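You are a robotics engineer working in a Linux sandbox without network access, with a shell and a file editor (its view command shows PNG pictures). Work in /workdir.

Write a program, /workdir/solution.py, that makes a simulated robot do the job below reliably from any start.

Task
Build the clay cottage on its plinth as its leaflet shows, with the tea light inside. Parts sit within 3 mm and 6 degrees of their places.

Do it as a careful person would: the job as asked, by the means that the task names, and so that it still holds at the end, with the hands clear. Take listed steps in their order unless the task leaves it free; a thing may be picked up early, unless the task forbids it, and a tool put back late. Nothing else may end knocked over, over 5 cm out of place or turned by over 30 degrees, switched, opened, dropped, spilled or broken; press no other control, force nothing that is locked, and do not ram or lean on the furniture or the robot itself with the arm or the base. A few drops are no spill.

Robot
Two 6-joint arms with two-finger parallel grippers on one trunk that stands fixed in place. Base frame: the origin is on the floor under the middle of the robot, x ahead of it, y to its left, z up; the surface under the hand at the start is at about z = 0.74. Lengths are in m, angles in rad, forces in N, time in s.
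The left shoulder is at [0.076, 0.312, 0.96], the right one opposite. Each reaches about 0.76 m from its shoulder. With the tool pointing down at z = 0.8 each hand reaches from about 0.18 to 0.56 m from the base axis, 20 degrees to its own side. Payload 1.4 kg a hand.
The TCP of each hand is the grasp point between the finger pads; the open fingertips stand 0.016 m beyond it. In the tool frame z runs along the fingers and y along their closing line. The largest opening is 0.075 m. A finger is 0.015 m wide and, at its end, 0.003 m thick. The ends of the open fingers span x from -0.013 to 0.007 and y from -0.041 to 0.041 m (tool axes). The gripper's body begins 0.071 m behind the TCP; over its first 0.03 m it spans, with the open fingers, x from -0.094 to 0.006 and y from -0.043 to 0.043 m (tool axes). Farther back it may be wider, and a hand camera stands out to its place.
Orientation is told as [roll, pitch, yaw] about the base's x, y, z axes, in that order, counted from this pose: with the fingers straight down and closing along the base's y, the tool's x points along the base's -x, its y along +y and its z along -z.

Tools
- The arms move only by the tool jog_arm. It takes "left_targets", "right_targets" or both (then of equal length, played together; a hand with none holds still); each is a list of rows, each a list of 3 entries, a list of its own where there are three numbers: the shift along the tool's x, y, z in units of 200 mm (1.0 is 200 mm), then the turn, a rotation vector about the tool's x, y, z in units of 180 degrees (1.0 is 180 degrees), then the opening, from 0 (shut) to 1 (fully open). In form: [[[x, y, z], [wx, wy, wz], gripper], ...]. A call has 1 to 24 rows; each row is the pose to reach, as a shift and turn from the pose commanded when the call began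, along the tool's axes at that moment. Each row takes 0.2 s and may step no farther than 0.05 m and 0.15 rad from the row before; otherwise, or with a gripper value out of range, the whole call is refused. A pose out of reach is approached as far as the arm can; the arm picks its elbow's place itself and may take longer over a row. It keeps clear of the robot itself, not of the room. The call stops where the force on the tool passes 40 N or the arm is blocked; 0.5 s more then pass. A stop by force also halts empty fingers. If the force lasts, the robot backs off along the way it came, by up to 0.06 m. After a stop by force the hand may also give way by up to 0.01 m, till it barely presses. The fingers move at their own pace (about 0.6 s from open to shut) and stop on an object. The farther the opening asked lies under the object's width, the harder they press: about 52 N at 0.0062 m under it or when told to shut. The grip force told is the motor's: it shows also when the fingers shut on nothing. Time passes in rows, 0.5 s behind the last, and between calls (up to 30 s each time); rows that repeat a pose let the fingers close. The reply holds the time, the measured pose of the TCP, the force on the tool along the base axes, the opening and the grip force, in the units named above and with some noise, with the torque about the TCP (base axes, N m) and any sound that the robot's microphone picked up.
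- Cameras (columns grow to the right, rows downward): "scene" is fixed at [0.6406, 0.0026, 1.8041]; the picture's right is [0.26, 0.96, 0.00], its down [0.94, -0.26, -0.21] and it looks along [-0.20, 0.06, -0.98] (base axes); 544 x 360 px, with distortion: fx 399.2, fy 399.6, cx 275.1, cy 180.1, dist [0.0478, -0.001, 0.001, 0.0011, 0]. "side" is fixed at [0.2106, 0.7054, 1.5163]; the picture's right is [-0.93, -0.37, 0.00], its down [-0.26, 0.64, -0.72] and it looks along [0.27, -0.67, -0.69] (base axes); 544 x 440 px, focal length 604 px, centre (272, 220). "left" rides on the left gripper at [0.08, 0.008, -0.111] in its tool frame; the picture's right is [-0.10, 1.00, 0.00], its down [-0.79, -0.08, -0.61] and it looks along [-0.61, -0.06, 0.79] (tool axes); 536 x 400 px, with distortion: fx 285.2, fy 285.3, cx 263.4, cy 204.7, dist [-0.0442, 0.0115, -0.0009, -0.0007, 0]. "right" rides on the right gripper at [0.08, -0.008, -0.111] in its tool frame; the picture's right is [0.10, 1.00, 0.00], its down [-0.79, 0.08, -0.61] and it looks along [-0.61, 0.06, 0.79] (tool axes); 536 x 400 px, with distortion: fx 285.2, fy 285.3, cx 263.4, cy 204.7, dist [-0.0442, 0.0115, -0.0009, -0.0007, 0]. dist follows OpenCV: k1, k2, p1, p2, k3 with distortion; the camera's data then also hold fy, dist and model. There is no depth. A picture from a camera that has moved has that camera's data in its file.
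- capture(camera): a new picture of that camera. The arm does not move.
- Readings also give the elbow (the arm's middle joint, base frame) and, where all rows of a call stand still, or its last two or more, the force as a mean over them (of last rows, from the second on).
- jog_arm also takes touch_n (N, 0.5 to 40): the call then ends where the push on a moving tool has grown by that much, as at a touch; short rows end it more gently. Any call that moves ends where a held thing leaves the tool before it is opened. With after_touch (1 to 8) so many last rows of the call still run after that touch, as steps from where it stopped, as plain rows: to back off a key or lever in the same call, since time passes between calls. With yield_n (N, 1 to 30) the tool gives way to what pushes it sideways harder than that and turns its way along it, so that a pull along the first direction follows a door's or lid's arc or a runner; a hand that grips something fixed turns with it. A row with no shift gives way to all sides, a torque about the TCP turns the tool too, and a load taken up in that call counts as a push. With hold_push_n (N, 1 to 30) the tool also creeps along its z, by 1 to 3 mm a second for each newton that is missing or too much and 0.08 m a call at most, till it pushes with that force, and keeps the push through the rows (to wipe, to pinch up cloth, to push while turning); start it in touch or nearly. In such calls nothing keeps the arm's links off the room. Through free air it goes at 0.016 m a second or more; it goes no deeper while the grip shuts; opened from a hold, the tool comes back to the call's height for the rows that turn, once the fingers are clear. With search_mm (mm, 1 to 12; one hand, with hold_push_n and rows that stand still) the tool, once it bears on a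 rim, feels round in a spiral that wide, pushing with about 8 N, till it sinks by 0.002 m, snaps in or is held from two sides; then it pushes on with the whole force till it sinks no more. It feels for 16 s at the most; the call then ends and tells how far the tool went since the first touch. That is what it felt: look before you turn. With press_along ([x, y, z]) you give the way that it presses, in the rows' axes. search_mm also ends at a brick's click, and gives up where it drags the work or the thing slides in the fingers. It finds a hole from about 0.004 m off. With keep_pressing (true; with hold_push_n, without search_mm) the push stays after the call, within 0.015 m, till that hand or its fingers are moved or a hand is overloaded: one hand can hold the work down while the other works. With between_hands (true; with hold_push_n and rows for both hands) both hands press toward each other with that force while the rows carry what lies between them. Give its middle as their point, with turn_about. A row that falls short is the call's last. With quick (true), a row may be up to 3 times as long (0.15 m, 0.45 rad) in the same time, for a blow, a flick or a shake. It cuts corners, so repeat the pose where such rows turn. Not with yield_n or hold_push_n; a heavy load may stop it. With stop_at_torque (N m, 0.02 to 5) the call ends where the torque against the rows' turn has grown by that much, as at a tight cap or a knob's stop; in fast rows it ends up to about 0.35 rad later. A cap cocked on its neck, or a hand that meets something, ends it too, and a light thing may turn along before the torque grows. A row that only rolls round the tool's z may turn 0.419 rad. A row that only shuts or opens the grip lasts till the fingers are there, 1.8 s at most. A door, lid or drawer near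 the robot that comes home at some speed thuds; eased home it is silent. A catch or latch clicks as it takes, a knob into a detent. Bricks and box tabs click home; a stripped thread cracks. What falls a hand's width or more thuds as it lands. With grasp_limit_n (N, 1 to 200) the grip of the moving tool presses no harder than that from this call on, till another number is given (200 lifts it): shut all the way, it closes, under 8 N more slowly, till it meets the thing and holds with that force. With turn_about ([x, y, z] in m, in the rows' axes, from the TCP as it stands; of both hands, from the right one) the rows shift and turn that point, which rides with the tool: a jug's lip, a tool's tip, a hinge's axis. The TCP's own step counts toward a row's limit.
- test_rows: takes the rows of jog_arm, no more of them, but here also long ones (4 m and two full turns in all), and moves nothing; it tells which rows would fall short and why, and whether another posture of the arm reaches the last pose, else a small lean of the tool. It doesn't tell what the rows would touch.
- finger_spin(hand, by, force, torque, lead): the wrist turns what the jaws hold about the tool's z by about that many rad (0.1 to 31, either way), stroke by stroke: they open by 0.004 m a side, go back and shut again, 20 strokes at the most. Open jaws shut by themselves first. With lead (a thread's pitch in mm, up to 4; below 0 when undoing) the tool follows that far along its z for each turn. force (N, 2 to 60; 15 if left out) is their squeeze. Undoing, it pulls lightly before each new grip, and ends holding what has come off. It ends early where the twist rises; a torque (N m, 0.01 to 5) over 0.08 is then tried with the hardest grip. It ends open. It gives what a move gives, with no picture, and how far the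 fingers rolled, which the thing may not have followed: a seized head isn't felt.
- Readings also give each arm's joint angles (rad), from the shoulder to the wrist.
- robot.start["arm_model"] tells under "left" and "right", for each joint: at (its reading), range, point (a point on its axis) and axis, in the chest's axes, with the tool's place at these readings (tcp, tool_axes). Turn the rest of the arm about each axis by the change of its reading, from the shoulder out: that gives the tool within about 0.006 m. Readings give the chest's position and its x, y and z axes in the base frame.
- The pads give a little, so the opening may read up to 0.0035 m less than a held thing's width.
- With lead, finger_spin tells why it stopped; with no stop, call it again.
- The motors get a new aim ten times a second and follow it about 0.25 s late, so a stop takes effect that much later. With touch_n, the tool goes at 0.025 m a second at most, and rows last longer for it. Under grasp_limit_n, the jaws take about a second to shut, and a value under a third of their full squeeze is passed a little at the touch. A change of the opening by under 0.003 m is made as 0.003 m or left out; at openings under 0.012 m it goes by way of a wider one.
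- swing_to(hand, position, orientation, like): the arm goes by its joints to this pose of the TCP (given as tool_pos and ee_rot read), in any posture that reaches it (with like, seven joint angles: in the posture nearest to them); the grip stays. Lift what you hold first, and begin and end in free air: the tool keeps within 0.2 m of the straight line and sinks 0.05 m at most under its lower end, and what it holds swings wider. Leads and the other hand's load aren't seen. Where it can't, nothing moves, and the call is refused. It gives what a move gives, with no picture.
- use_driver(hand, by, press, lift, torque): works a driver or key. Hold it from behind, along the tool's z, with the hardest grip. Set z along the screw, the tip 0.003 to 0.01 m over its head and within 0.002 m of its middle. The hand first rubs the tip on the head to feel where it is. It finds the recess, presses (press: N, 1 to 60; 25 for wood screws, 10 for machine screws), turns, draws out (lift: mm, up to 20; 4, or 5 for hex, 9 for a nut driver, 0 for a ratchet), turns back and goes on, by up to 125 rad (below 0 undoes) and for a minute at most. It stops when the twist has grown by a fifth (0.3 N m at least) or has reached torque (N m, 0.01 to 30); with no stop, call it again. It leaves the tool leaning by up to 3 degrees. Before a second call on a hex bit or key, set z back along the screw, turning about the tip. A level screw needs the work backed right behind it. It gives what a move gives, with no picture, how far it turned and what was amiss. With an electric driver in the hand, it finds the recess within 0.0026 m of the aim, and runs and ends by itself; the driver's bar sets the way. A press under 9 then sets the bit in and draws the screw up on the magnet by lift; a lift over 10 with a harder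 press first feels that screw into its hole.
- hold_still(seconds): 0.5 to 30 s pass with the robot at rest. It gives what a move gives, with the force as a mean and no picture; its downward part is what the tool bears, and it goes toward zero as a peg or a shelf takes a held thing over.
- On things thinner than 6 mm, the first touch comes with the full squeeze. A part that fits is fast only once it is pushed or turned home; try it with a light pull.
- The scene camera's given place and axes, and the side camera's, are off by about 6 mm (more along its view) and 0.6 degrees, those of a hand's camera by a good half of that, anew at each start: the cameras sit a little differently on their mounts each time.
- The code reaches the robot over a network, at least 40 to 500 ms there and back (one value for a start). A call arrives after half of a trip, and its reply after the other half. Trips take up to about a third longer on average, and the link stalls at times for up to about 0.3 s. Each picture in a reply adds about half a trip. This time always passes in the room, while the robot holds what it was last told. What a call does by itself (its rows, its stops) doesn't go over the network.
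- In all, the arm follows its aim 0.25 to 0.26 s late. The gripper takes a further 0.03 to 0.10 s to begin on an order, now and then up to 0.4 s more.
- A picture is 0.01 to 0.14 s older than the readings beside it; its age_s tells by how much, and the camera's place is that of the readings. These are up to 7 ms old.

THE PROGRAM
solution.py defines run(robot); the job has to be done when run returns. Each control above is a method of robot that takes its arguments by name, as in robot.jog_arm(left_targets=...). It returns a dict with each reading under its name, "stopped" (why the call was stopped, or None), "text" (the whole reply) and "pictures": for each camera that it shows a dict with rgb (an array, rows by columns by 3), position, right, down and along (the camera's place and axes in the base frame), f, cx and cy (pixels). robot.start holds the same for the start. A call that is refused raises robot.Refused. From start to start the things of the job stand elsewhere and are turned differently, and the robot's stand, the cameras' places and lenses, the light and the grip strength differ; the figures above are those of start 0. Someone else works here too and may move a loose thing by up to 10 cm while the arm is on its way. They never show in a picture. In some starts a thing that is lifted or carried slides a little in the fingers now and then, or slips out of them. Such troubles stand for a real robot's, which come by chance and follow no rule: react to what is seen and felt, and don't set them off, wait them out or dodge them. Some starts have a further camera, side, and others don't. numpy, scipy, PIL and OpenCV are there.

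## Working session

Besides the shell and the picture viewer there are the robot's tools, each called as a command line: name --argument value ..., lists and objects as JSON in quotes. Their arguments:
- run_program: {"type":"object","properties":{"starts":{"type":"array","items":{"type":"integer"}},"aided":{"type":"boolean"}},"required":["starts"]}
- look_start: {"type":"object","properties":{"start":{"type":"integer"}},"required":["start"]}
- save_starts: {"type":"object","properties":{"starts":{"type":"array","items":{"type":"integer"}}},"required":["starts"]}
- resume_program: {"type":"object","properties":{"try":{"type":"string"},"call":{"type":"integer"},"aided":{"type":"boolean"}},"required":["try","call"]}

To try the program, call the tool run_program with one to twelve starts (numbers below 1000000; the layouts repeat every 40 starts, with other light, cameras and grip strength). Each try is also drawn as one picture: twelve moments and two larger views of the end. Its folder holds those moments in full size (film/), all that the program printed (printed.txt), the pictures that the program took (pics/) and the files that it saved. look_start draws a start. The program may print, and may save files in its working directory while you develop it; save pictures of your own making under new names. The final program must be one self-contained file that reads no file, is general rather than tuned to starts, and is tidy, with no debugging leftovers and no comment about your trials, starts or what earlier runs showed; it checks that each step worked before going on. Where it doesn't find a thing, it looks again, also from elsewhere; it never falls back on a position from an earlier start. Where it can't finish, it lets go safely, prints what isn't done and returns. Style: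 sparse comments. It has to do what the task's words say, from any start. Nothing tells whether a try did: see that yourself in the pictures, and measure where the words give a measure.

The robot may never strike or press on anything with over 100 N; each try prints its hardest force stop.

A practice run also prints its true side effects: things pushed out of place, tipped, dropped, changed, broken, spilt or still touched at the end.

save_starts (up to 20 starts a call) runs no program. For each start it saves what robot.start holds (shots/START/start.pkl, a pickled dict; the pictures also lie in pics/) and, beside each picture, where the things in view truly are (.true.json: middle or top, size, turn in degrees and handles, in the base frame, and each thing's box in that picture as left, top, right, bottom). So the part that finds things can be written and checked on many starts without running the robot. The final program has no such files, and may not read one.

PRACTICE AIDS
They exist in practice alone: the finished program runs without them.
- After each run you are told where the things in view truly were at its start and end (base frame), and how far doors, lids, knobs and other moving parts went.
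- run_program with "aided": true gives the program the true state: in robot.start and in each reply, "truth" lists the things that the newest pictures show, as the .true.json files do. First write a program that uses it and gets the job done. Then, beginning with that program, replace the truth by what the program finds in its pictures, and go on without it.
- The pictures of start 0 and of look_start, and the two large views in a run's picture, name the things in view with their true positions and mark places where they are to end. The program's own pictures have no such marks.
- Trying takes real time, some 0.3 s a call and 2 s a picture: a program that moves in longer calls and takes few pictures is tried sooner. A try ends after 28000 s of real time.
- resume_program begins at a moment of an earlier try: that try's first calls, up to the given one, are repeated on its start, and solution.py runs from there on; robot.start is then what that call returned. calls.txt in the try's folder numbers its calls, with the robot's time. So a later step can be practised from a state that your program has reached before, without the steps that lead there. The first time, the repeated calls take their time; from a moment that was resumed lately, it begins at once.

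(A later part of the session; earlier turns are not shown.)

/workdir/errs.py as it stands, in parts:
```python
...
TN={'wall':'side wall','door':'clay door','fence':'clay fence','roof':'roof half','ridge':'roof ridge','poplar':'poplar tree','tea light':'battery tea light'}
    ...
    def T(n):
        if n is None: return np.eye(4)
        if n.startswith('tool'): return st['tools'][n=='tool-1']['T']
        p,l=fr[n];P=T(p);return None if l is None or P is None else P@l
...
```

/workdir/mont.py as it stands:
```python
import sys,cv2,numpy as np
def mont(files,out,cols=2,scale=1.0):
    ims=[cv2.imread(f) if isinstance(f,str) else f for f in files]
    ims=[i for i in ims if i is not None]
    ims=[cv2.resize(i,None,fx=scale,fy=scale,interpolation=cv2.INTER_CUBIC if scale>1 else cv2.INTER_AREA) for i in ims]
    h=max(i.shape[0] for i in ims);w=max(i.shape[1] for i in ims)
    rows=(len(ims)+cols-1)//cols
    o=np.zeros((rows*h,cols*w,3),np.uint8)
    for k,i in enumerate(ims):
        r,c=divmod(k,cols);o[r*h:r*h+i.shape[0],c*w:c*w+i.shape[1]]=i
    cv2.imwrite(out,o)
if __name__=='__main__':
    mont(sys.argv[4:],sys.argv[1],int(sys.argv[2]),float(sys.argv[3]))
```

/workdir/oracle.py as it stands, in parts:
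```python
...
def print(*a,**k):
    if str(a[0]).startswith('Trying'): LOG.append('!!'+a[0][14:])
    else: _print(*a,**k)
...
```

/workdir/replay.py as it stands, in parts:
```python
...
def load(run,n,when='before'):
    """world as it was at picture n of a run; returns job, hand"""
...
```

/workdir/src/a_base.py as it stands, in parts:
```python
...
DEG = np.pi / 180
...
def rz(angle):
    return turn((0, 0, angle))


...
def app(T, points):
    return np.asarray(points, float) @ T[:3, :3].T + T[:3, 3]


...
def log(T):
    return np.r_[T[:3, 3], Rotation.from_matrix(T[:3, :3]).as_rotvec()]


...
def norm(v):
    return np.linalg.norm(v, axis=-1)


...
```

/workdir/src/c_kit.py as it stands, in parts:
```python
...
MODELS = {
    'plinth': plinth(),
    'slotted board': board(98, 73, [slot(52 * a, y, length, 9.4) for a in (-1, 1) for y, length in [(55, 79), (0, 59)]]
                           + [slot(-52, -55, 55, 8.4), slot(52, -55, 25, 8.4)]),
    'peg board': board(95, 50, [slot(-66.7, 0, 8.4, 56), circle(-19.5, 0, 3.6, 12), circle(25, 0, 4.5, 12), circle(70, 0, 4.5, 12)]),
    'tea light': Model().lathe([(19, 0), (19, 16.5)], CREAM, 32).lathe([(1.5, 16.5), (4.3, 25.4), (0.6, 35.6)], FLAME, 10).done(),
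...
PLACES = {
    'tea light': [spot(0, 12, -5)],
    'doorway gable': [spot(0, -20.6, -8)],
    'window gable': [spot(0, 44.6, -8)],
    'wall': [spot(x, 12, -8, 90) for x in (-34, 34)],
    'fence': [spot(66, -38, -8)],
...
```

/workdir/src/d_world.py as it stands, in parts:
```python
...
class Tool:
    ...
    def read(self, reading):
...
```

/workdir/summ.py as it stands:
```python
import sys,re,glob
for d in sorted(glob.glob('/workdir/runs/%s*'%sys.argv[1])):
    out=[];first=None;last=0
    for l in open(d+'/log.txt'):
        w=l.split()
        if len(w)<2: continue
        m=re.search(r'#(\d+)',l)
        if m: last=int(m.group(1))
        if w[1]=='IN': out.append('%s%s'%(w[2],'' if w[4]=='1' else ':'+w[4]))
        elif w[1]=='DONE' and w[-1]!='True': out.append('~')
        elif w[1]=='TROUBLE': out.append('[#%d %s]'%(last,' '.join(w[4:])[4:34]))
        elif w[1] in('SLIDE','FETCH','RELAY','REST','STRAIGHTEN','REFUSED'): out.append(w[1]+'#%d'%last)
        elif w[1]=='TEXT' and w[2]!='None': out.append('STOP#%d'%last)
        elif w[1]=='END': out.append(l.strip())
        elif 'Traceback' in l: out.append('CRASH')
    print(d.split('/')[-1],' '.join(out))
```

run_program --starts '[23,24,25,26,27,29,30,31,32,33,34,35]' --aided true

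```text
start 23: the program ran to its end; ended at 1407 s after 732 calls; force stops 0; side effects: none; picture: runs/025_start23/film.png
truly, at the start (base frame, m): cottage plinth middle [0.402, -0.016, 0.747], turned -6.0 degrees; doorway gable middle [0.558, 0.229, 0.789], turned -91.0 degrees; window gable middle [0.556, 0.124, 0.789], turned -91.0 degrees; side wall middle [0.503, 0.229, 0.773], turned -91.0 degrees; side wall middle [0.501, 0.125, 0.773], turned -91.0 degrees; clay door middle [0.446, 0.126, 0.768], turned -91.0 degrees; clay fence middle [0.448, 0.23, 0.763], turned -91.0 degrees; roof half middle [0.629, 0.058, 0.752], turned -179.0 degrees; roof half middle [0.61, -0.268, 0.752], turned 117.0 degrees; roof ridge middle [0.475, -0.164, 0.756], turned -94.0 degrees; chimney middle [0.472, -0.211, 0.763], turned -94.0 degrees; poplar tree middle [0.47, -0.256, 0.78], turned -94.0 degrees; round tree middle [0.467, -0.301, 0.766], turned -94.0 degrees; battery tea light middle [0.342, 0.143, 0.758], turned 149.0 degrees; peg board middle [0.471, -0.231, 0.747], turned -94.0 degrees; slotted board middle [0.502, 0.177, 0.747], turned -91.0 degrees
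truly, at the end (base frame, m): cottage plinth middle [0.401, -0.016, 0.747], turned -6.0 degrees; doorway gable middle [0.4, -0.037, 0.789], turned -6.0 degrees; window gable middle [0.407, 0.029, 0.789], turned -6.0 degrees; side wall middle [0.369, 0.001, 0.773], turned -96.0 degrees; side wall middle [0.437, -0.007, 0.773], turned -96.0 degrees; clay door middle [0.381, -0.053, 0.768], turned 85.0 degrees; clay fence middle [0.463, -0.061, 0.763], turned -6.0 degrees; roof half middle [0.433, -0.006, 0.822], turned -6.0 degrees; roof half middle [0.374, -0.002, 0.822], turned 174.0 degrees; roof ridge middle [0.403, -0.005, 0.836], turned -6.0 degrees; chimney middle [0.402, -0.006, 0.855], turned -146.0 degrees; poplar tree middle [0.326, 0.026, 0.782], turned -46.0 degrees; round tree middle [0.484, 0.002, 0.768], turned -26.0 degrees; battery tea light middle [0.403, -0.004, 0.767], turned -57.0 degrees; clock movement middle [0.392, -0.511, 0.774], turned -98.0 degrees; clock case middle [0.499, -0.68, 0.755], turned -90.0 degrees
Trying again: the roof is not where it was.
The cottage is built.

start 24: the program ran to its end; ended at 1797 s after 748 calls; force stops 0; side effects: none; picture: runs/025_start24/film.png
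truly, at the start (base frame, m): cottage plinth middle [0.326, 0.074, 0.747], turned -145.0 degrees; doorway gable middle [0.402, 0.369, 0.789], turned -85.0 degrees; window gable middle [0.411, 0.265, 0.789], turned -85.0 degrees; side wall middle [0.347, 0.364, 0.773], turned -85.0 degrees; side wall middle [0.356, 0.26, 0.773], turned -85.0 degrees; clay door middle [0.301, 0.255, 0.768], turned -85.0 degrees; clay fence middle [0.292, 0.359, 0.763], turned -85.0 degrees; roof half middle [0.502, -0.086, 0.752], turned -172.0 degrees; roof half middle [0.544, -0.251, 0.752], turned -87.0 degrees; roof ridge middle [0.334, -0.12, 0.756], turned -100.0 degrees; chimney middle [0.327, -0.167, 0.763], turned -100.0 degrees; poplar tree middle [0.319, -0.211, 0.78], turned -100.0 degrees; round tree middle [0.311, -0.256, 0.766], turned -100.0 degrees; battery tea light middle [0.527, 0.04, 0.758], turned -81.0 degrees; slotted board middle [0.351, 0.312, 0.747], turned -85.0 degrees; peg board middle [0.323, -0.187, 0.747], turned -100.0 degrees
truly, at the end (base frame, m): cottage plinth middle [0.379, 0.054, 0.747], turned -122.0 degrees; doorway gable middle [0.361, 0.064, 0.789], turned 58.0 degrees; window gable middle [0.417, 0.029, 0.789], turned -122.0 degrees; side wall middle [0.407, 0.076, 0.773], turned 148.0 degrees; side wall middle [0.371, 0.019, 0.773], turned -32.0 degrees; clay door middle [0.354, 0.089, 0.768], turned 148.0 degrees; clay fence middle [0.312, 0.017, 0.763], turned -122.0 degrees; roof half middle [0.375, 0.021, 0.822], turned -122.0 degrees; roof half middle [0.406, 0.071, 0.822], turned 58.0 degrees; roof ridge middle [0.389, 0.045, 0.836], turned 58.0 degrees; chimney middle [0.389, 0.045, 0.855], turned -82.0 degrees; poplar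 tree middle [0.45, 0.103, 0.782], turned -142.0 degrees; round tree middle [0.359, -0.031, 0.768], turned -121.0 degrees; battery tea light middle [0.389, 0.048, 0.767], turned -5.0 degrees; clock movement middle [0.292, -0.461, 0.774], turned -98.0 degrees; clock case middle [0.399, -0.63, 0.755], turned -90.0 degrees
Trying again: the roof slipped out of the fingers.
The cottage is built.

start 25: the program ran to its end; ended at 1562 s after 737 calls; force stops 0; side effects: none; picture: runs/025_start25/film.png
truly, at the start (base frame, m): cottage plinth middle [0.487, -0.093, 0.747], turned -87.0 degrees; doorway gable middle [0.61, 0.209, 0.789], turned -91.0 degrees; window gable middle [0.609, 0.104, 0.789], turned -91.0 degrees; side wall middle [0.555, 0.209, 0.773], turned -91.0 degrees; side wall middle [0.554, 0.105, 0.773], turned -91.0 degrees; clay door middle [0.499, 0.106, 0.768], turned -91.0 degrees; clay fence middle [0.5, 0.21, 0.763], turned -91.0 degrees; roof half middle [0.576, -0.256, 0.752], turned -75.0 degrees; roof half middle [0.557, -0.379, 0.752], turned 109.0 degrees; roof ridge middle [0.417, -0.274, 0.756], turned -103.0 degrees; chimney middle [0.406, -0.319, 0.763], turned -103.0 degrees; poplar tree middle [0.396, -0.363, 0.78], turned -103.0 degrees; round tree middle [0.386, -0.407, 0.766], turned -103.0 degrees; battery tea light middle [0.36, 0.069, 0.758], turned -113.0 degrees; peg board middle [0.402, -0.339, 0.747], turned -103.0 degrees; slotted board middle [0.555, 0.157, 0.747], turned -91.0 degrees
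truly, at the end (base frame, m): cottage plinth middle [0.351, -0.082, 0.747], turned -77.0 degrees; doorway gable middle [0.331, -0.088, 0.789], turned -77.0 degrees; window gable middle [0.395, -0.073, 0.789], turned -77.0 degrees; side wall middle [0.355, -0.047, 0.773], turned 13.0 degrees; side wall middle [0.37, -0.114, 0.773], turned 13.0 degrees; clay door middle [0.309, -0.076, 0.768], turned -167.0 degrees; clay fence middle [0.329, -0.156, 0.763], turned 103.0 degrees; roof half middle [0.358, -0.052, 0.822], turned 103.0 degrees; roof half middle [0.37, -0.109, 0.822], turned -77.0 degrees; roof ridge middle [0.364, -0.08, 0.836], turned -77.0 degrees; chimney middle [0.364, -0.079, 0.855], turned -57.0 degrees; poplar tree middle [0.367, 0.003, 0.782], turned 103.0 degrees; round tree middle [0.395, -0.155, 0.768], turned -77.0 degrees; battery tea light middle [0.364, -0.081, 0.767], turned -129.0 degrees; clock movement middle [0.392, -0.611, 0.774], turned -98.0 degrees; peg board middle [0.401, -0.339, 0.747], turned -103.0 degrees
The cottage is built.

start 26: the program ran to its end; ended at 1258 s after 674 calls; force stops 0; side effects: none; picture: runs/025_start26/film.png
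truly, at the start (base frame, m): cottage plinth middle [0.432, 0.02, 0.747], turned 85.0 degrees; doorway gable middle [0.53, 0.326, 0.789], turned -81.0 degrees; window gable middle [0.547, 0.223, 0.789], turned -81.0 degrees; side wall middle [0.476, 0.317, 0.773], turned -81.0 degrees; side wall middle [0.493, 0.215, 0.773], turned -81.0 degrees; clay door middle [0.438, 0.206, 0.768], turned -81.0 degrees; clay fence middle [0.422, 0.308, 0.763], turned -81.0 degrees; roof half middle [0.631, -0.261, 0.752], turned -31.0 degrees; roof half middle [0.307, -0.178, 0.752], turned -168.0 degrees; roof ridge middle [0.413, -0.153, 0.756], turned -86.0 degrees; chimney middle [0.416, -0.2, 0.763], turned -86.0 degrees; poplar tree middle [0.419, -0.245, 0.78], turned -86.0 degrees; round tree middle [0.422, -0.29, 0.766], turned -86.0 degrees; battery tea light middle [0.345, 0.253, 0.758], turned 15.0 degrees; peg board middle [0.418, -0.22, 0.747], turned -86.0 degrees; slotted board middle [0.484, 0.266, 0.747], turned -81.0 degrees
truly, at the end (base frame, m): cottage plinth middle [0.431, 0.02, 0.747], turned 85.0 degrees; doorway gable middle [0.452, 0.019, 0.789], turned -95.0 degrees; window gable middle [0.387, 0.025, 0.789], turned -95.0 degrees; side wall middle [0.423, 0.056, 0.773], turned -5.0 degrees; side wall middle [0.416, -0.011, 0.773], turned -5.0 degrees; clay door middle [0.469, 0.001, 0.768], turned -4.0 degrees; clay fence middle [0.475, 0.084, 0.763], turned -95.0 degrees; roof half middle [0.423, 0.052, 0.822], turned 85.0 degrees; roof half middle [0.417, -0.007, 0.822], turned -95.0 degrees; roof ridge middle [0.421, 0.022, 0.836], turned -95.0 degrees; chimney middle [0.421, 0.023, 0.855], turned -115.0 degrees; poplar tree middle [0.39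, -0.056, 0.782], turned 105.0 degrees; round tree middle [0.412, 0.104, 0.768], turned 5.0 degrees; battery tea light middle [0.419, 0.022, 0.767], turned 160.0 degrees; clock movement middle [0.392, -0.511, 0.774], turned -98.0 degrees; clock case middle [0.499, -0.68, 0.755], turned -90.0 degrees
The cottage is built.

start 27: the program ran to its end; ended at 1580 s after 811 calls; force stops 0; side effects: none; picture: runs/025_start27/film.png
truly, at the start (base frame, m): cottage plinth middle [0.488, 0.061, 0.747], turned -85.0 degrees; doorway gable middle [0.573, 0.357, 0.789], turned -93.0 degrees; window gable middle [0.568, 0.252, 0.789], turned -93.0 degrees; side wall middle [0.518, 0.359, 0.773], turned -93.0 degrees; side wall middle [0.513, 0.255, 0.773], turned -93.0 degrees; clay door middle [0.458, 0.257, 0.768], turned -93.0 degrees; clay fence middle [0.463, 0.361, 0.763], turned -93.0 degrees; roof half middle [0.562, -0.134, 0.752], turned -82.0 degrees; roof half middle [0.662, -0.231, 0.752], turned -136.0 degrees; roof ridge middle [0.425, -0.122, 0.756], turned -95.0 degrees; chimney middle [0.421, -0.169, 0.763], turned -95.0 degrees; poplar tree middle [0.417, -0.214, 0.78], turned -95.0 degrees; round tree middle [0.413, -0.259, 0.766], turned -95.0 degrees; battery tea light middle [0.337, 0.085, 0.758], turned -109.0 degrees; clock movement middle [0.392, -0.461, 0.774], turned -98.0 degrees; sunflower dial middle [0.539, -0.415, 0.749], turned -80.0 degrees
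truly, at the end (base frame, m): cottage plinth middle [0.373, 0.038, 0.747], turned -63.0 degrees; doorway gable middle [0.354, 0.028, 0.789], turned 116.0 degrees; window gable middle [0.413, 0.057, 0.789], turned -63.0 degrees; side wall middle [0.399, 0.013, 0.773], turned -153.0 degrees; side wall middle [0.367, 0.073, 0.773], turned 27.0 degrees; clay door middle [0.33, 0.035, 0.768], turned -153.0 degrees; clay fence middle [0.368, -0.039, 0.763], turned -63.0 degrees; roof half middle [0.397, 0.016, 0.822], turned -64.0 degrees; roof half middle [0.37, 0.069, 0.822], turned 116.0 degrees; roof ridge middle [0.384, 0.042, 0.836], turned -64.0 degrees; chimney middle [0.384, 0.042, 0.855], turned -84.0 degrees; poplar tree middle [0.368, 0.123, 0.782], turned 37.0 degrees; round tree middle [0.433, -0.023, 0.768], turned -63.0 degrees; battery tea light middle [0.383, 0.042, 0.767], turned -113.0 degrees; clock movement middle [0.392, -0.461, 0.774], turned -98.0 degrees; clock case middle [0.499, -0.63, 0.755], turned -90.0 degrees
The cottage is built.

start 29: the program ran to its end; ended at 1590 s after 818 calls; force stops 0; side effects: none; picture: runs/025_start29/film.png
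truly, at the start (base frame, m): cottage plinth middle [0.541, -0.015, 0.747], turned 7.0 degrees; doorway gable middle [0.611, 0.334, 0.789], turned -89.0 degrees; window gable middle [0.613, 0.229, 0.789], turned -89.0 degrees; side wall middle [0.556, 0.332, 0.773], turned -89.0 degrees; side wall middle [0.558, 0.228, 0.773], turned -89.0 degrees; clay door middle [0.503, 0.227, 0.768], turned -89.0 degrees; clay fence middle [0.501, 0.331, 0.763], turned -89.0 degrees; roof half middle [0.585, -0.237, 0.752], turned -108.0 degrees; roof half middle [0.348, 0.064, 0.752], turned -91.0 degrees; roof ridge middle [0.386, -0.156, 0.756], turned -105.0 degrees; chimney middle [0.374, -0.202, 0.763], turned -105.0 degrees; poplar tree middle [0.362, -0.245, 0.78], turned -105.0 degrees; round tree middle [0.351, -0.289, 0.766], turned -105.0 degrees; battery tea light middle [0.463, 0.112, 0.758], turned 174.0 degrees; peg board middle [0.369, -0.221, 0.747], turned -105.0 degrees; slotted board middle [0.557, 0.28, 0.747], turned -89.0 degrees
truly, at the end (base frame, m): cottage plinth middle [0.387, -0.009, 0.747], turned -20.0 degrees; doorway gable middle [0.38, -0.029, 0.789], turned -20.0 degrees; window gable middle [0.403, 0.033, 0.789], turned -20.0 degrees; side wall middle [0.423, -0.01, 0.773], turned 70.0 degrees; side wall middle [0.36, 0.014, 0.773], turned -109.0 degrees; clay door middle [0.359, -0.041, 0.768], turned 71.0 degrees; clay fence middle [0.437, -0.067, 0.763], turned 160.0 degrees; roof half middle [0.42, -0.007, 0.822], turned -20.0 degrees; roof half middle [0.364, 0.011, 0.822], turned 160.0 degrees; roof ridge middle [0.391, 0.002, 0.836], turned -20.0 degrees; chimney middle [0.39, 0.002, 0.855], turned -120.0 degrees; poplar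 tree middle [0.323, 0.049, 0.782], turned -60.0 degrees; round tree middle [0.472, -0.01, 0.768], turned -39.0 degrees; battery tea light middle [0.392, 0.002, 0.767], turned -166.0 degrees; clock movement middle [0.392, -0.511, 0.774], turned -98.0 degrees; clock case middle [0.499, -0.68, 0.755], turned -90.0 degrees
Trying again: the plinth is not where it was.
The cottage is built.

start 30: the program ran to its end; ended at 1585 s after 758 calls; force stops 1, the hardest at 40 N; side effects: none; picture: runs/025_start30/film.png
truly, at the start (base frame, m): cottage plinth middle [0.469, 0.064, 0.747], turned 82.0 degrees; doorway gable middle [0.508, 0.375, 0.789], turned -79.0 degrees; window gable middle [0.527, 0.272, 0.789], turned -79.0 degrees; side wall middle [0.454, 0.364, 0.773], turned -79.0 degrees; side wall middle [0.473, 0.262, 0.773], turned -79.0 degrees; clay door middle [0.419, 0.252, 0.768], turned -79.0 degrees; clay fence middle [0.4, 0.354, 0.763], turned -79.0 degrees; roof half middle [0.296, 0.015, 0.752], turned 29.0 degrees; roof half middle [0.457, -0.23, 0.752], turned -97.0 degrees; roof ridge middle [0.322, -0.116, 0.756], turned -90.0 degrees; chimney middle [0.322, -0.163, 0.763], turned -90.0 degrees; poplar tree middle [0.322, -0.208, 0.78], turned -90.0 degrees; round tree middle [0.322, -0.253, 0.766], turned -90.0 degrees; battery tea light middle [0.308, 0.111, 0.758], turned -1.0 degrees; peg board middle [0.322, -0.183, 0.747], turned -90.0 degrees; slotted board middle [0.463, 0.313, 0.747], turned -79.0 degrees
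truly, at the end (base frame, m): cottage plinth middle [0.477, 0.06, 0.747], turned 82.0 degrees; doorway gable middle [0.498, 0.058, 0.789], turned 82.0 degrees; window gable middle [0.433, 0.067, 0.789], turned -99.0 degrees; side wall middle [0.46, 0.029, 0.773], turned -8.0 degrees; side wall middle [0.47, 0.096, 0.773], turned -8.0 degrees; clay door middle [0.514, 0.039, 0.768], turned -8.0 degrees; clay fence middle [0.524, 0.12, 0.763], turned -99.0 degrees; roof half middle [0.469, 0.092, 0.822], turned 81.0 degrees; roof half middle [0.461, 0.034, 0.822], turned -99.0 degrees; roof ridge middle [0.465, 0.063, 0.836], turned -99.0 degrees; chimney middle [0.465, 0.064, 0.855], turned 22.0 degrees; poplar tree middle [0.431, -0.013, 0.782], turned 122.0 degrees; round tree middle [0.462, 0.146, 0.768], turned -99.0 degrees; battery tea light middle [0.465, 0.063, 0.767], turned -59.0 degrees; clock movement middle [0.292, -0.461, 0.774], turned -98.0 degrees; clock case middle [0.399, -0.63, 0.755], turned -90.0 degrees
Trying again: the left arm was stopped.
Trying again: the left arm was stopped on its way.
Trying again: the left arm was stopped on its way.
Trying again: the left arm was stopped.
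The cottage is built.

start 31: the program ran to its end; ended at 1496 s after 757 calls; force stops 0; side effects: none; picture: runs/025_start31/film.png
truly, at the start (base frame, m): cottage plinth middle [0.391, 0.089, 0.747], turned -166.0 degrees; doorway gable middle [0.42, 0.363, 0.789], turned -88.0 degrees; window gable middle [0.423, 0.259, 0.789], turned -88.0 degrees; side wall middle [0.365, 0.361, 0.773], turned -88.0 degrees; side wall middle [0.368, 0.257, 0.773], turned -88.0 degrees; clay door middle [0.313, 0.256, 0.768], turned -88.0 degrees; clay fence middle [0.31, 0.36, 0.763], turned -88.0 degrees; roof half middle [0.52, -0.162, 0.752], turned 22.0 degrees; roof half middle [0.67, -0.165, 0.752], turned -115.0 degrees; roof ridge middle [0.341, -0.112, 0.756], turned -101.0 degrees; chimney middle [0.333, -0.158, 0.763], turned -101.0 degrees; poplar tree middle [0.324, -0.202, 0.78], turned -101.0 degrees; round tree middle [0.316, -0.247, 0.766], turned -101.0 degrees; battery tea light middle [0.216, -0.111, 0.758], turned 94.0 degrees; slotted board middle [0.366, 0.309, 0.747], turned -88.0 degrees; peg board middle [0.329, -0.178, 0.747], turned -101.0 degrees
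truly, at the end (base frame, m): cottage plinth middle [0.42, 0.114, 0.747], turned 148.0 degrees; doorway gable middle [0.431, 0.133, 0.789], turned 148.0 degrees; window gable middle [0.395, 0.076, 0.789], turned -32.0 degrees; side wall middle [0.442, 0.086, 0.773], turned 58.0 degrees; side wall middle [0.384, 0.122, 0.773], turned -122.0 degrees; clay door middle [0.454, 0.139, 0.768], turned -122.0 degrees; clay fence middle [0.383, 0.182, 0.763], turned 148.0 degrees; roof half middle [0.387, 0.118, 0.822], turned 148.0 degrees; roof half middle [0.437, 0.089, 0.822], turned -32.0 degrees; roof ridge middle [0.412, 0.104, 0.836], turned 148.0 degrees; chimney middle [0.412, 0.104, 0.855], turned -152.0 degrees; poplar tree middle [0.469, 0.043, 0.782], turned -51.0 degrees; round tree middle [0.337, 0.134, 0.768], turned 148.0 degrees; battery tea light middle [0.413, 0.104, 0.767], turned -38.0 degrees; clock movement middle [0.292, -0.461, 0.774], turned -98.0 degrees; clock case middle [0.399, -0.63, 0.755], turned -90.0 degrees
Trying again: the right arm was stopped on its way.
Trying again: a pose is out of the right arm's reach.
The cottage is built.

start 32: the program ran to its end; ended at 1598 s after 724 calls; force stops 0; side effects: none; picture: runs/025_start32/film.png
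truly, at the start (base frame, m): cottage plinth middle [0.499, 0.02, 0.747], turned -90.0 degrees; doorway gable middle [0.543, 0.315, 0.789], turned -83.0 degrees; window gable middle [0.557, 0.211, 0.789], turned -83.0 degrees; side wall middle [0.489, 0.307, 0.773], turned -83.0 degrees; side wall middle [0.502, 0.204, 0.773], turned -83.0 degrees; clay door middle [0.448, 0.197, 0.768], turned -83.0 degrees; clay fence middle [0.434, 0.3, 0.763], turned -83.0 degrees; roof half middle [0.534, -0.164, 0.752], turned -122.0 degrees; roof half middle [0.754, -0.181, 0.752], turned 81.0 degrees; roof ridge middle [0.367, -0.134, 0.756], turned -95.0 degrees; chimney middle [0.363, -0.181, 0.763], turned -95.0 degrees; poplar tree middle [0.359, -0.226, 0.78], turned -95.0 degrees; round tree middle [0.356, -0.271, 0.766], turned -95.0 degrees; battery tea light middle [0.334, -0.016, 0.758], turned 165.0 degrees; peg board middle [0.361, -0.201, 0.747], turned -95.0 degrees; slotted board middle [0.496, 0.256, 0.747], turned -83.0 degrees
truly, at the end (base frame, m): cottage plinth middle [0.497, 0.021, 0.747], turned -90.0 degrees; doorway gable middle [0.476, 0.02, 0.789], turned 90.0 degrees; window gable middle [0.542, 0.02, 0.789], turned -90.0 degrees; side wall middle [0.508, 0.054, 0.773], turned 0.0 degrees; side wall middle [0.509, -0.014, 0.773], turned 0.0 degrees; clay door middle [0.458, 0.037, 0.768], turned 1.0 degrees; clay fence middle [0.459, -0.046, 0.763], turned -90.0 degrees; roof half middle [0.51, -0.01, 0.822], turned -90.0 degrees; roof half middle [0.509, 0.049, 0.822], turned 90.0 degrees; roof ridge middle [0.511, 0.019, 0.836], turned -90.0 degrees; chimney middle [0.51, 0.019, 0.855], turned -10.0 degrees; poplar tree middle [0.531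, 0.1, 0.782], turned -130.0 degrees; round tree middle [0.524, -0.06, 0.768], turned -70.0 degrees; battery tea light middle [0.508, 0.02, 0.767], turned -85.0 degrees; clock movement middle [0.392, -0.511, 0.774], turned -98.0 degrees; clock case middle [0.499, -0.68, 0.755], turned -90.0 degrees
Trying again: the roof slipped out of the fingers.
The cottage is built.

start 33: the program ran to its end; ended at 1445 s after 783 calls; force stops 0; side effects: none; picture: runs/025_start33/film.png
truly, at the start (base frame, m): cottage plinth middle [0.51, 0.02, 0.747], turned -88.0 degrees; doorway gable middle [0.598, 0.304, 0.789], turned -100.0 degrees; window gable middle [0.58, 0.201, 0.789], turned -100.0 degrees; side wall middle [0.543, 0.313, 0.773], turned -100.0 degrees; side wall middle [0.526, 0.21, 0.773], turned -100.0 degrees; clay door middle [0.472, 0.219, 0.768], turned -100.0 degrees; clay fence middle [0.489, 0.322, 0.763], turned -100.0 degrees; roof half middle [0.385, 0.007, 0.752], turned -171.0 degrees; roof half middle [0.625, -0.31, 0.752], turned -91.0 degrees; roof ridge middle [0.4, -0.153, 0.756], turned -100.0 degrees; chimney middle [0.392, -0.199, 0.763], turned -100.0 degrees; poplar tree middle [0.384, -0.243, 0.78], turned -100.0 degrees; round tree middle [0.377, -0.287, 0.766], turned -100.0 degrees; battery tea light middle [0.328, 0.164, 0.758], turned -146.0 degrees; clock movement middle [0.392, -0.511, 0.774], turned -98.0 degrees; peg board middle [0.389, -0.219, 0.747], turned -100.0 degrees
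truly, at the end (base frame, m): cottage plinth middle [0.417, 0.004, 0.747], turned -65.0 degrees; doorway gable middle [0.399, -0.006, 0.789], turned 115.0 degrees; window gable middle [0.458, 0.022, 0.789], turned 115.0 degrees; side wall middle [0.443, -0.022, 0.773], turned -155.0 degrees; side wall middle [0.414, 0.039, 0.773], turned 25.0 degrees; clay door middle [0.375, 0.002, 0.768], turned -155.0 degrees; clay fence middle [0.411, -0.073, 0.763], turned 115.0 degrees; roof half middle [0.417, 0.035, 0.822], turned 115.0 degrees; roof half middle [0.442, -0.018, 0.822], turned -65.0 degrees; roof ridge middle [0.428, 0.009, 0.836], turned -65.0 degrees; chimney middle [0.428, 0.009, 0.855], turned 175.0 degrees; poplar tree middle [0.415, 0.091, 0.782], turned -5.0 degrees; round tree middle [0.476, -0.058, 0.768], turned -65.0 degrees; battery tea light middle [0.429, 0.009, 0.767], turned 27.0 degrees; clock movement middle [0.392, -0.511, 0.774], turned -98.0 degrees; clock case middle [0.499, -0.68, 0.755], turned -90.0 degrees
Trying again: the ridge is not where it was.
The cottage is built.

start 34: the program ran to its end; ended at 1285 s after 700 calls; force stops 0; side effects: none; picture: runs/025_start34/film.png
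truly, at the start (base frame, m): cottage plinth middle [0.42, -0.034, 0.747], turned -147.0 degrees; doorway gable middle [0.511, 0.276, 0.789], turned -86.0 degrees; window gable middle [0.519, 0.172, 0.789], turned -86.0 degrees; side wall middle [0.456, 0.271, 0.773], turned -86.0 degrees; side wall middle [0.464, 0.167, 0.773], turned -86.0 degrees; clay door middle [0.409, 0.163, 0.768], turned -86.0 degrees; clay fence middle [0.401, 0.267, 0.763], turned -86.0 degrees; roof half middle [0.514, -0.239, 0.752], turned -71.0 degrees; roof half middle [0.62, -0.258, 0.752], turned 24.0 degrees; roof ridge middle [0.345, -0.22, 0.756], turned -72.0 degrees; chimney middle [0.36, -0.264, 0.763], turned -72.0 degrees; poplar tree middle [0.374, -0.307, 0.78], turned -72.0 degrees; round tree middle [0.388, -0.35, 0.766], turned -72.0 degrees; battery tea light middle [0.286, 0.131, 0.758], turned 7.0 degrees; peg board middle [0.366, -0.283, 0.747], turned -72.0 degrees; slotted board middle [0.46, 0.219, 0.747], turned -86.0 degrees
truly, at the end (base frame, m): cottage plinth middle [0.411, -0.036, 0.747], turned 166.0 degrees; doorway gable middle [0.415, -0.015, 0.789], turned -14.0 degrees; window gable middle [0.4, -0.079, 0.789], turned -14.0 degrees; side wall middle [0.44, -0.055, 0.773], turned -104.0 degrees; side wall middle [0.374, -0.038, 0.773], turned -104.0 degrees; clay door middle [0.435, -0.001, 0.768], turned 77.0 degrees; clay fence middle [0.355, 0.017, 0.763], turned -14.0 degrees; roof half middle [0.379, -0.04, 0.822], turned 166.0 degrees; roof half middle [0.436, -0.054, 0.822], turned -14.0 degrees; roof ridge middle [0.407, -0.047, 0.836], turned -14.0 degrees; chimney middle [0.407, -0.046, 0.855], turned -154.0 degrees; poplar tree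 middle [0.48, -0.088, 0.782], turned -174.0 degrees; round tree middle [0.326, -0.042, 0.768], turned -14.0 degrees; battery tea light middle [0.408, -0.046, 0.767], turned 34.0 degrees; clock movement middle [0.342, -0.561, 0.774], turned -98.0 degrees; sunflower dial middle [0.489, -0.515, 0.749], turned -80.0 degrees
The cottage is built.

start 35: the program ran to its end; ended at 1513 s after 792 calls; force stops 0; side effects: none; picture: runs/025_start35/film.png
truly, at the start (base frame, m): cottage plinth middle [0.46, 0.038, 0.747], turned 15.0 degrees; doorway gable middle [0.638, 0.326, 0.789], turned -84.0 degrees; window gable middle [0.649, 0.222, 0.789], turned -84.0 degrees; side wall middle [0.583, 0.32, 0.773], turned -84.0 degrees; side wall middle [0.594, 0.216, 0.773], turned -84.0 degrees; clay door middle [0.54, 0.21, 0.768], turned -84.0 degrees; clay fence middle [0.528, 0.314, 0.763], turned -84.0 degrees; roof half middle [0.653, -0.066, 0.752], turned 15.0 degrees; roof half middle [0.635, -0.186, 0.752], turned 169.0 degrees; roof ridge middle [0.417, -0.172, 0.756], turned -80.0 degrees; chimney middle [0.425, -0.218, 0.763], turned -80.0 degrees; poplar tree middle [0.433, -0.263, 0.78], turned -80.0 degrees; round tree middle [0.441, -0.307, 0.766], turned -80.0 degrees; battery tea light middle [0.405, 0.172, 0.758], turned -74.0 degrees; clock movement middle [0.442, -0.511, 0.774], turned -98.0 degrees; peg board middle [0.429, -0.238, 0.747], turned -80.0 degrees
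truly, at the end (base frame, m): cottage plinth middle [0.371, 0.01, 0.747], turned 72.0 degrees; doorway gable middle [0.391, 0.004, 0.789], turned 72.0 degrees; window gable middle [0.328, 0.024, 0.789], turned 72.0 degrees; side wall middle [0.349, -0.018, 0.773], turned -18.0 degrees; side wall middle [0.369, 0.047, 0.773], turned -18.0 degrees; clay door middle [0.404, -0.018, 0.768], turned 163.0 degrees; clay fence middle [0.427, 0.061, 0.763], turned -108.0 degrees; roof half middle [0.369, 0.042, 0.822], turned 72.0 degrees; roof half middle [0.35, -0.014, 0.822], turned -108.0 degrees; roof ridge middle [0.361, 0.013, 0.836], turned -108.0 degrees; chimney middle [0.361, 0.012, 0.855], turned 152.0 degrees; poplar tree middle [0.314, -0.056, 0.782], turned 112.0 degrees; round tree middle [0.37, 0.095, 0.768], turned 52.0 degrees; battery tea light middle [0.36, 0.014, 0.767], turned 158.0 degrees; clock movement middle [0.442, -0.511, 0.774], turned -98.0 degrees; clock case middle [0.549, -0.68, 0.755], turned -90.0 degrees
The cottage is built.
```

```bash
cd /workdir; ls runs/025_start30 runs/025_start30/film | head -40; python3 summ.py 025; grep -nE "TROUBLE|TEXT|REFUSED" runs/025_start30/log.txt runs/025_start31/log.txt | cut -c1-330
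```

```text
runs/025_start30:
calls.txt
film
film.png
log.pkl
log.txt
pics
printed.txt
solution.py

runs/025_start30/film:
00_0s.png
01_45s.png
02_89s.png
03_160s.png
04_251s.png
05_374s.png
06_482s.png
07_668s.png
08_913s.png
09_1130s.png
10_1357s.png
11_1585s.png
025_start23 tea gD gW w2 w2 w1 w1 door fen [#145 roof is not where it was] r2 RELAY#170 r1 ~ r1 rid chi rnd pop 1407 END real 2567 cpu 379 []
025_start24 SLIDE#15 tea gD gW w1 w1 w2 w2 fen door STOP#155 [#155 roof slipped out of the finger] r2 r1:3 rid chi rnd pop 1797 END real 2854 cpu 442 []
025_start25 SLIDE#15 tea SLIDE#36 gD gW w1 w1 w2 w2 fen door r2 r1 ~ STRAIGHTEN#188 rid chi rnd pop 1562 END real 2619 cpu 356 []
025_start26 tea gD gW w1 w1 w2 w2 fen door STRAIGHTEN#141 r1 r2 rid chi pop rnd 1258 END real 2303 cpu 274 []
025_start27 RELAY#15 tea ~ SLIDE#33 tea SLIDE#54 gW gD w2 w2 w1 w1 door fen:2 r1 RELAY#193 r2 ~ r2 rid chi rnd pop 1580 END real 2745 cpu 426 []
025_start29 RELAY#15 r1 ~ SLIDE#33 [#36 plinth is not where it was] SLIDE#40 tea SLIDE#62 gW gD SLIDE#104 w2 w2 w1 w1 door fen ~ r1 r2 rid:2 chi rnd pop 1590 END real 2750 cpu 446 []
025_start30 tea STOP#43 [#43 left arm was stopped] [#45 left arm was stopped on its wa] REST#46 RELAY#46 [#47 left arm was stopped on its wa] STOP#49 [#49 left arm was stopped] REST#50 RELAY#50 gD ~ gD gW w1 w1 w2 w2 fen door STRAIGHTEN#169 r1 r2 rid chi pop rnd 1585 END real 2838 cpu 437 []
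025_start31 SLIDE#15 SLIDE#20 [#26 right arm was stopped on its w] tea gD gW w1 w1 w2 w2 fen door r1 r2:2 rid chi:2 [#255 se is out of the right arm's r] rnd pop 1496 END real 2690 cpu 401 []
025_start32 tea gD gW w1 w1 w2 w2 fen door r1 FETCH#161 RELAY#165 STOP#170 [#170 roof slipped out of the finger] r2:2 rid:2 chi rnd pop 1598 END real 2661 cpu 374 []
025_start33 RELAY#16 r1 ~ SLIDE#34 tea SLIDE#57 gW gD w2 w2 w1 w1 door fen r1 r2 rid [#244 ridge is not where it was] chi rnd pop 1445 END real 2557 cpu 355 []
025_start34 SLIDE#15 tea gD gW w1 w1 w2 w2 fen door r1:2 r2:2 rid chi:2 pop rnd 1285 END real 2485 cpu 367 []
025_start35 SLIDE#15 tea SLIDE#36 gW SLIDE#58 gD SLIDE#82 SLIDE#89 w1 w1 w2 w2 fen door r2 r1 rid chi:2 pop rnd 1513 END real 2708 cpu 409 []
runs/025_start30/log.txt:64: 251 TEXT stopped in row 10 (left hand): the force on the tool passed its limit at 40 N (the readings are from after the stop); the commanded pose is now the measured one ["left joints allow a turn about the tool's z of: [0.698, 0.0]", 'stops so far: 1, the hardest at 40 N', 'stopped in row 10 (left h
runs/025_start30/log.txt:66: 251 TROUBLE in insert the left arm was stopped
runs/025_start30/log.txt:72: 292 TEXT None ['left hand out of reach, approached as far as the arm can: row 1 (row 1: joint 3, 4 at its end (1 is at the shoulder); short by 0.005 m and 0.0 rad)', "left joints allow a turn about the tool's z of: [0.0, 0.0]", 'stops so far: 1, the hardest at 40 N']
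runs/025_start30/log.txt:73: 292 TROUBLE in place the left arm was stopped on its way
runs/025_start30/log.txt:81: 337 TEXT None ['left hand out of reach, approached as far as the arm can: row 6 (row 6: joint 3, 4 at its end (1 is at the shoulder); short by 0.003 m and 0.017 rad)', "left joints allow a turn about the tool's z of: [0.0, 0.0]", 'stops so far: 1, the hardest at 40 N']
runs/025_start30/log.txt:82: 337 TROUBLE in place the left arm was stopped on its way
runs/025_start30/log.txt:88: 368 TEXT stopped in row 24 (left hand): the arm was blocked; the commanded pose is now the measured one ["left joints allow a turn about the tool's z of: [0.349, -0.524]", 'stops so far: 2, the hardest at 40 N', 'stopped in row 24 (left hand): the arm was blocked; the commanded pose is now the measur
runs/025_start30/log.txt:89: 368 TROUBLE in place the left arm was stopped
runs/025_start31/log.txt:50: 291 TEXT None ["right hand out of reach, approached as far as the arm can: row 17 (row 17: the arm would meet the robot's body; short by 0.004 m and 0.017 rad)", "right joints allow a turn about the tool's z of: [2.269, -0.524]"]
runs/025_start31/log.txt:51: 291 TROUBLE in grasp the right arm was stopped on its way
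runs/025_start31/log.txt:442:1294 TROUBLE in insert a pose is out of the right arm's reach
```

```bash
cd /workdir && cat lg.py pv.py; sed -n 48,100p runs/025_start30/log.txt | cut -c1-260; cat > chk.py <<'EOF'
# chk.py RUNS : true end errors (aided logs)
exec(open('/workdir/errs.py').read().split("if __name__")[0])
for d in sorted(sum([glob.glob('/workdir/runs/'+a+'*') for a in sys.argv[1:]],[])):
    S=pickle.load(open(d+'/log.pkl','rb'));last={}
    for e in S[-8:]:
        names={x['name'] for x in e['truth'] or []}
        for n in names:
            l=[x for x in e['truth'] if x['name']==n]
            if len(l)>=len(last.get(n,[])): last[n]=l
    pl=last['cottage plinth'][0];out=[]
    for kind in PLACES:
        V=MODELS[kind].verts;m=(V.min(0)+V.max(0))/2
        for t in last.get(TN.get(kind,kind),[]):
            c=rz(pl['yaw']*DEG).T@(np.array(t['centre'])-pl['centre'])+(0,0,-0.007)
            def mid(P): W=app(P,V);return (W.min(0)+W.max(0))/2
            g=min((c-app(P,m) for P in PLACES[kind]),key=norm)*1e3
            out.append('%s %.1f/%d'%(kind[:3],norm(g) if kind!='roof' else g[1],t['tilt']))
    print(d[-11:],' '.join(out))
EOF
python3 chk.py 025
```

```text
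# lg.py RUN from to : log lines between picture numbers, shortened
import sys,re,glob
d=glob.glob('/workdir/runs/'+sys.argv[1])[0];a,b=int(sys.argv[2]),int(sys.argv[3]);n=0
for l in open(d+'/log.txt'):
    m=re.search(r'#(\d+)',l)
    if m: n=int(m.group(1))
    if a<=n<=b: print(re.sub(r' +',' ',l.rstrip())[:int(sys.argv[4]) if len(sys.argv)>4 else 190])
# pv.py RUN out cols scale n1 n2 ... : montage of pictures (hand pictures turned upright)
import sys,glob,cv2
from mont import mont
run=glob.glob('/workdir/runs/'+sys.argv[1])[0]
fs=sorted(glob.glob(run+'/pics/*.png'),key=lambda f:(int(f.split('/')[-1].split('_')[0]),f));off=0 if len(glob.glob(run+'/pics/000_*.png'))==4 else 1
ims=[]
for n in sys.argv[5:]:
    f=fs[int(n)-off];im=cv2.imread(f)
    if 'left' in f or 'right' in f: im=im[::-1,::-1].copy()
    cv2.putText(im,'#'+n+f.split('_')[-1][0],(4,16),0,0.55,(0,0,255),2);ims.append(im)
mont(ims,sys.argv[2],int(sys.argv[3]),float(sys.argv[4]))
 214 GRASP doorway gable left cost 0.1 pitch 7 [497. 377. 744.] take [ 0.  0. 68.]
 219   #33 L to[-4.1 -0.4 -48.3 -0.1 0.9 -0.2] lag[ 0.9 -0.   2.2] SB:177/0.98/1.00 gD:288/0.89/0.99
 221   #34 L to[-6.6 -2.0 -47.5 0.3 0.2 -0.2] lag[2.4 0.4 3. ] SB:171/0.98/1.00 gD:259/0.87/1.00
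 222   #35 L to[-3.1 -0.9 -22.4 0.2 0.3 -0.2] lag[2.5 1.1 3.9] SB:159/0.99/1.00 gD:195/0.85/1.00
 224   #36 L to[0.7 -0.4 -1.8 0.0 0.4 -0.1] lag[2.5 0.5 4.8] SB:158/0.97/1.00 gD:206/0.86/0.99
 226   SHUT gD [-0.5 -0.1  2.1] [ 0.4 -0.  -0.1]
 226   gripped 7.4 of 8.0
 229   #37 L  lag[ 0.1 -0.4 -5.4] gD:164/0.80/0.99
 229 PLACE doorway gable in hand [-1.4 -0.7 -3.2 -0.5 -0.2 0.3] pitch 8
 238   #38 R at[2.2 2.2 89.0 0.6 -0.3 0.2]  PL:913/0.90/1.00 gD:290/0.73/1.00
 238   #39 L at[0.8 2.3 89.4 0.5 -0.3 0.1] lag[1.4 0.2 0.7] PL:612/0.93/0.99 gD:167/0.70/0.98
 243   #40 R at[-0.3 0.9 20.6 0.2 -0.0 -0.0]  PL:762/0.89/1.00 gD:306/0.84/1.00
 243   #41 L at[-0.6 0.6 20.2 0.3 0.1 -0.1] lag[ 1.2 -0.8  2.2] PL:598/0.93/1.00 gD:163/0.89/0.99
 243 INSERT doorway gable 12
 247   #42 R at[-2.7 -8.3 16.2 4.4 5.9 0.7]  PL:799/0.85/1.00 gD:302/0.78/0.97 MOVED PL[-3.6 -9.2 0.0 0.1 -0.0 -0.2]
 247   #43 L at[-3.2 -8.9 16.3 4.1 6.0 0.7] lag[16.8 -6.9  3.8] PL:561/0.89/1.00 gD:163/0.85/0.98 MOVED PL[-0.8 -2.0 -0.2 0.1 -0.1 -0.3] MOVED SB[1.6 1.6 -0.0 0.0 -0.0 -0.1]
 251 TEXT stopped in row 10 (left hand): the force on the tool passed its limit at 40 N (the readings are from after the stop); the commanded pose is now the measured one ["left joints allow a turn about the tool's z of: [0.698, 0.0]", 'stops so far: 1, the ha
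 251   FEEL gD 0/-1 (-3.4 8.3 12.1 t6.0 l4.1) seen (-6.9 25.6 -6.1 t5.5 l1.9) pl 12.0
 251 TROUBLE in insert the left arm was stopped
 259 LOCATE plinth True
 269   #44 R   PL:850/0.88/1.00 gD:175/0.15/0.65
 269   found plinth [468.  61. 753.] 81
 290   #45 R at[-17.0 -33.8 17.1 -1.7 8.4 -1.4]  PL:833/0.89/1.00 gD:245/0.72/0.93 MOVED gD[-10.9 -3.8 15.0 -2.7 2.7 -1.7]
 290 PLACE doorway gable in hand [-10.9 -3.8 15.0 -2.7 2.7 -1.7] pitch 8
 292 TEXT None ['left hand out of reach, approached as far as the arm can: row 1 (row 1: joint 3, 4 at its end (1 is at the shoulder); short by 0.005 m and 0.0 rad)', "left joints allow a turn about the tool's z of: [0.0, 0.0]", 'stops so far: 1, the hardest a
 292 TROUBLE in place the left arm was stopped on its way
 300 LOCATE plinth True
 310   #46 R   PL:900/0.86/1.00 MOVED gD[11.0 1.1 -11.6 0.2 -2.1 1.4]
 310   found plinth [468.  61. 753.] 81
 310 REST doorway gable
 310 RELAY doorway gable
 333   #47 R at[-8.5 -29.6 11.9 -1.5 6.5 -1.0]  PL:806/0.90/1.00 gD:273/0.79/0.97 MOVED gD[-1.9 -0.0 4.9 -0.8 0.5 -0.7]
 333 PLACE doorway gable in hand [-1.9 -0.0 4.9 -0.8 0.5 -0.7] pitch 7
 337 TEXT None ['left hand out of reach, approached as far as the arm can: row 6 (row 6: joint 3, 4 at its end (1 is at the shoulder); short by 0.003 m and 0.017 rad)', "left joints allow a turn about the tool's z of: [0.0, 0.0]", 'stops so far: 1, the hardest
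 337 TROUBLE in place the left arm was stopped on its way
 346 LOCATE plinth True
 355   #48 R   PL:944/0.86/1.00 gD:231/0.21/0.96
 355   found plinth [468.  60. 752.] 81
 355   #49 R   PL:949/0.84/1.00 gD:232/0.21/0.97
 355 PLACE doorway gable in hand [0.0 -0.0 0.0 -0.0 -0.0 0.0] pitch 7
 368 TEXT stopped in row 24 (left hand): the arm was blocked; the commanded pose is now the measured one ["left joints allow a turn about the tool's z of: [0.349, -0.524]", 'stops so far: 2, the hardest at 40 N', 'stopped in row 24 (left hand): the arm was blo
 368 TROUBLE in place the left arm was stopped
 375 LOCATE plinth True
 385   #50 R   PL:839/0.94/1.00 MOVED gD[-1.6 4.6 -7.3 3.3 -0.8 0.1]
 385   found plinth [468.  60. 753.] 81
 385 REST doorway gable
 385 RELAY doorway gable
 412   #51 R at[22.0 2.7 95.8 3.3 -3.4 -25.2]  PL:636/0.95/1.00 gD:231/0.80/0.96 MOVED gD[1.7 0.5 -0.2 0.0 -0.2 0.8]
 412 PLACE doorway gable in hand [1.7 0.5 -0.2 0.0 -0.2 0.8] pitch 7
 422   #52 R   PL:630/0.96/1.00 gD:140/0.96/0.96
 422   #53 L  lag[2.2 0.9 1.9] PL:712/0.92/1.00 gD:166/0.91/0.97 MOVED gD[2.0 -0.6 0.2 0.2 -0.3 -0.0]
 422   #54 R   PL:634/0.96/1.00 gD:151/0.98/0.99
 422   #55 L  lag[2.3 0.9 1.9] PL:717/0.91/1.00 gD:163/0.96/0.98
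025_start23 tea 0.8/0 doo 1.3/0 win 1.5/0 wal 1.7/0 wal 1.2/0 fen 0.5/0 doo 0.9/0 roo 1.3/35 roo -0.9/35 rid 1.3/0 chi 2.0/0 pop 1.0/0 rou 0.8/0
025_start24 tea 0.4/0 doo 1.1/0 win 1.4/0 wal 0.7/0 wal 0.6/0 fen 1.2/0 doo 0.6/0 roo 2.1/35 roo 1.9/35 rid 2.7/0 chi 2.7/0 pop 0.9/0 rou 2.9/6
025_start25 tea 2.2/0 doo 1.4/0 win 1.2/0 wal 1.0/0 wal 1.7/0 fen 1.2/0 doo 1.3/0 roo 1.6/35 roo 0.4/35 rid 1.5/0 chi 1.4/0 pop 1.1/0 rou 1.2/0
025_start26 tea 1.0/0 doo 0.9/0 win 1.2/0 wal 1.6/0 wal 1.9/0 fen 1.6/0 doo 1.0/0 roo -1.2/35 roo -0.4/35 rid 2.2/0 chi 2.8/0 pop 0.7/0 rou 2.2/0
025_start27 tea 1.6/0 doo 0.9/0 win 1.3/0 wal 0.5/0 wal 1.5/0 fen 1.5/0 doo 0.6/0 roo -0.6/35 roo -0.6/35 rid 1.5/0 chi 1.5/0 pop 2.0/0 rou 2.0/0
025_start29 tea 1.0/0 doo 0.6/0 win 0.8/0 wal 0.8/0 wal 1.0/0 fen 1.0/0 doo 1.2/0 roo 1.2/35 roo -1.1/35 rid 0.5/0 chi 1.2/0 pop 1.4/0 rou 1.2/0
025_start30 tea 1.3/0 doo 1.1/0 win 0.8/0 wal 1.2/0 wal 0.8/0 fen 0.2/0 doo 1.0/0 roo 0.4/35 roo 0.2/35 rid 1.4/0 chi 2.3/0 pop 1.9/0 rou 3.1/7
025_start31 tea 0.7/0 doo 1.5/1 win 1.4/0 wal 0.7/0 wal 1.0/0 fen 1.4/0 doo 1.1/0 roo 2.1/35 roo 0.2/35 rid 1.7/0 chi 1.7/0 pop 0.9/0 rou 1.0/0
025_start32 tea 1.4/0 doo 1.1/0 win 1.1/0 wal 1.5/0 wal 1.1/0 fen 1.0/0 doo 0.9/0 roo 1.0/35 roo 0.0/35 rid 2.9/0 chi 2.2/0 pop 1.0/0 rou 1.0/0
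025_start33 tea 1.1/0 doo 1.5/0 win 1.0/0 wal 0.9/0 wal 1.1/0 fen 1.3/0 doo 1.0/0 roo 1.1/35 roo 1.4/35 rid 0.4/0 chi 0.2/0 pop 1.0/0 rou 1.2/0
025_start34 tea 1.7/0 doo 1.4/0 win 0.3/0 wal 1.5/0 wal 1.9/0 fen 1.2/0 doo 1.8/0 roo -0.4/35 roo -0.6/35 rid 1.3/0 chi 2.0/0 pop 0.5/0 rou 1.2/0
025_start35 tea 0.5/0 doo 0.5/0 win 0.6/0 wal 0.8/0 wal 1.5/0 fen 0.5/0 doo 0.7/0 roo -0.2/35 roo 0.6/35 rid 1.6/0 chi 2.2/0 pop 0.4/0 rou 0.6/0
```

```bash
cd /workdir && cat tr.py; python3 tr.py 025_start30 "plinth,doorway" 38 52; python3 pv.py 025_start30 v/a.png 3 1 40 41 42 43 44 45; grep -n "" runs/025_start30/calls.txt | sed -n 108,135p | cut -c1-200
```

```text
# tr.py RUN name from to : true centre of things over pictures
import pickle,sys,glob
S=pickle.load(open(glob.glob('/workdir/runs/'+sys.argv[1])[0]+'/log.pkl','rb'));last=None
for e in S:
    if int(sys.argv[3])<=e['n']<=int(sys.argv[4]):
        o=[(x['name'][:9],[round(v*1e3) for v in x['centre']],x['yaw'],x['tilt']) for x in e['truth'] or [] if any(k in x['name'] for k in sys.argv[2].split(','))]
        if o and o!=last: print(e['n'],*o);last=o
38 ('cottage p', [469, 64, 747], 82.0, 0) ('doorway g', [487, 63, 878], 82.0, 1)
40 ('cottage p', [469, 64, 747], 82.0, 0) ('doorway g', [489, 62, 809], 81.0, 1)
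42 ('cottage p', [478, 60, 747], 81.0, 0) ('doorway g', [509, 57, 805], 82.0, 7)
44 ('cottage p', [478, 60, 747], 81.0, 0) ('doorway g', [534, 44, 801], 80.0, 7)
46 ('cottage p', [478, 60, 747], 81.0, 0) ('doorway g', [526, 49, 801], 80.0, 6)
47 ('cottage p', [477, 60, 747], 81.0, 0) ('doorway g', [525, 50, 801], 80.0, 6)
48 ('cottage p', [477, 60, 747], 81.0, 0) ('doorway g', [532, 31, 874], 84.0, 11)
50 ('cottage p', [477, 60, 747], 81.0, 0) ('doorway g', [496, 38, 884], -124.0, 5)
51 ('cottage p', [477, 60, 747], 81.0, 0) ('doorway g', [496, 38, 885], -124.0, 5)
52 ('cottage p', [477, 60, 747], 81.0, 0) ('doorway g', [373, 95, 881], 76.0, 1)
108:108 269.0 s jog_arm
109:109 269.2 s capture
110:110 289.6 s jog_arm
111:111 289.8 s capture
112:112 291.9 s jog_arm
113:113 297.5 s jog_arm
114:114 299.9 s jog_arm
115:115 307.2 s jog_arm
116:116 309.9 s jog_arm
117:117 310.1 s capture
118:118 333.4 s jog_arm
119:119 333.5 s capture
120:120 336.9 s jog_arm
121:121 342.8 s jog_arm
122:122 346.3 s jog_arm
123:123 353.6 s jog_arm
124:124 354.7 s jog_arm
125:125 354.9 s capture
126:126 361.7 s capture
127:127 368.2 s jog_arm
128:128 373.9 s jog_arm
129:129 375.0 s jog_arm
130:130 382.9 s jog_arm
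131:131 385.0 s jog_arm
132:132 385.2 s capture
133:133 409.4 s jog_arm
134:134 411.9 s jog_arm
135:135 412.1 s capture
```

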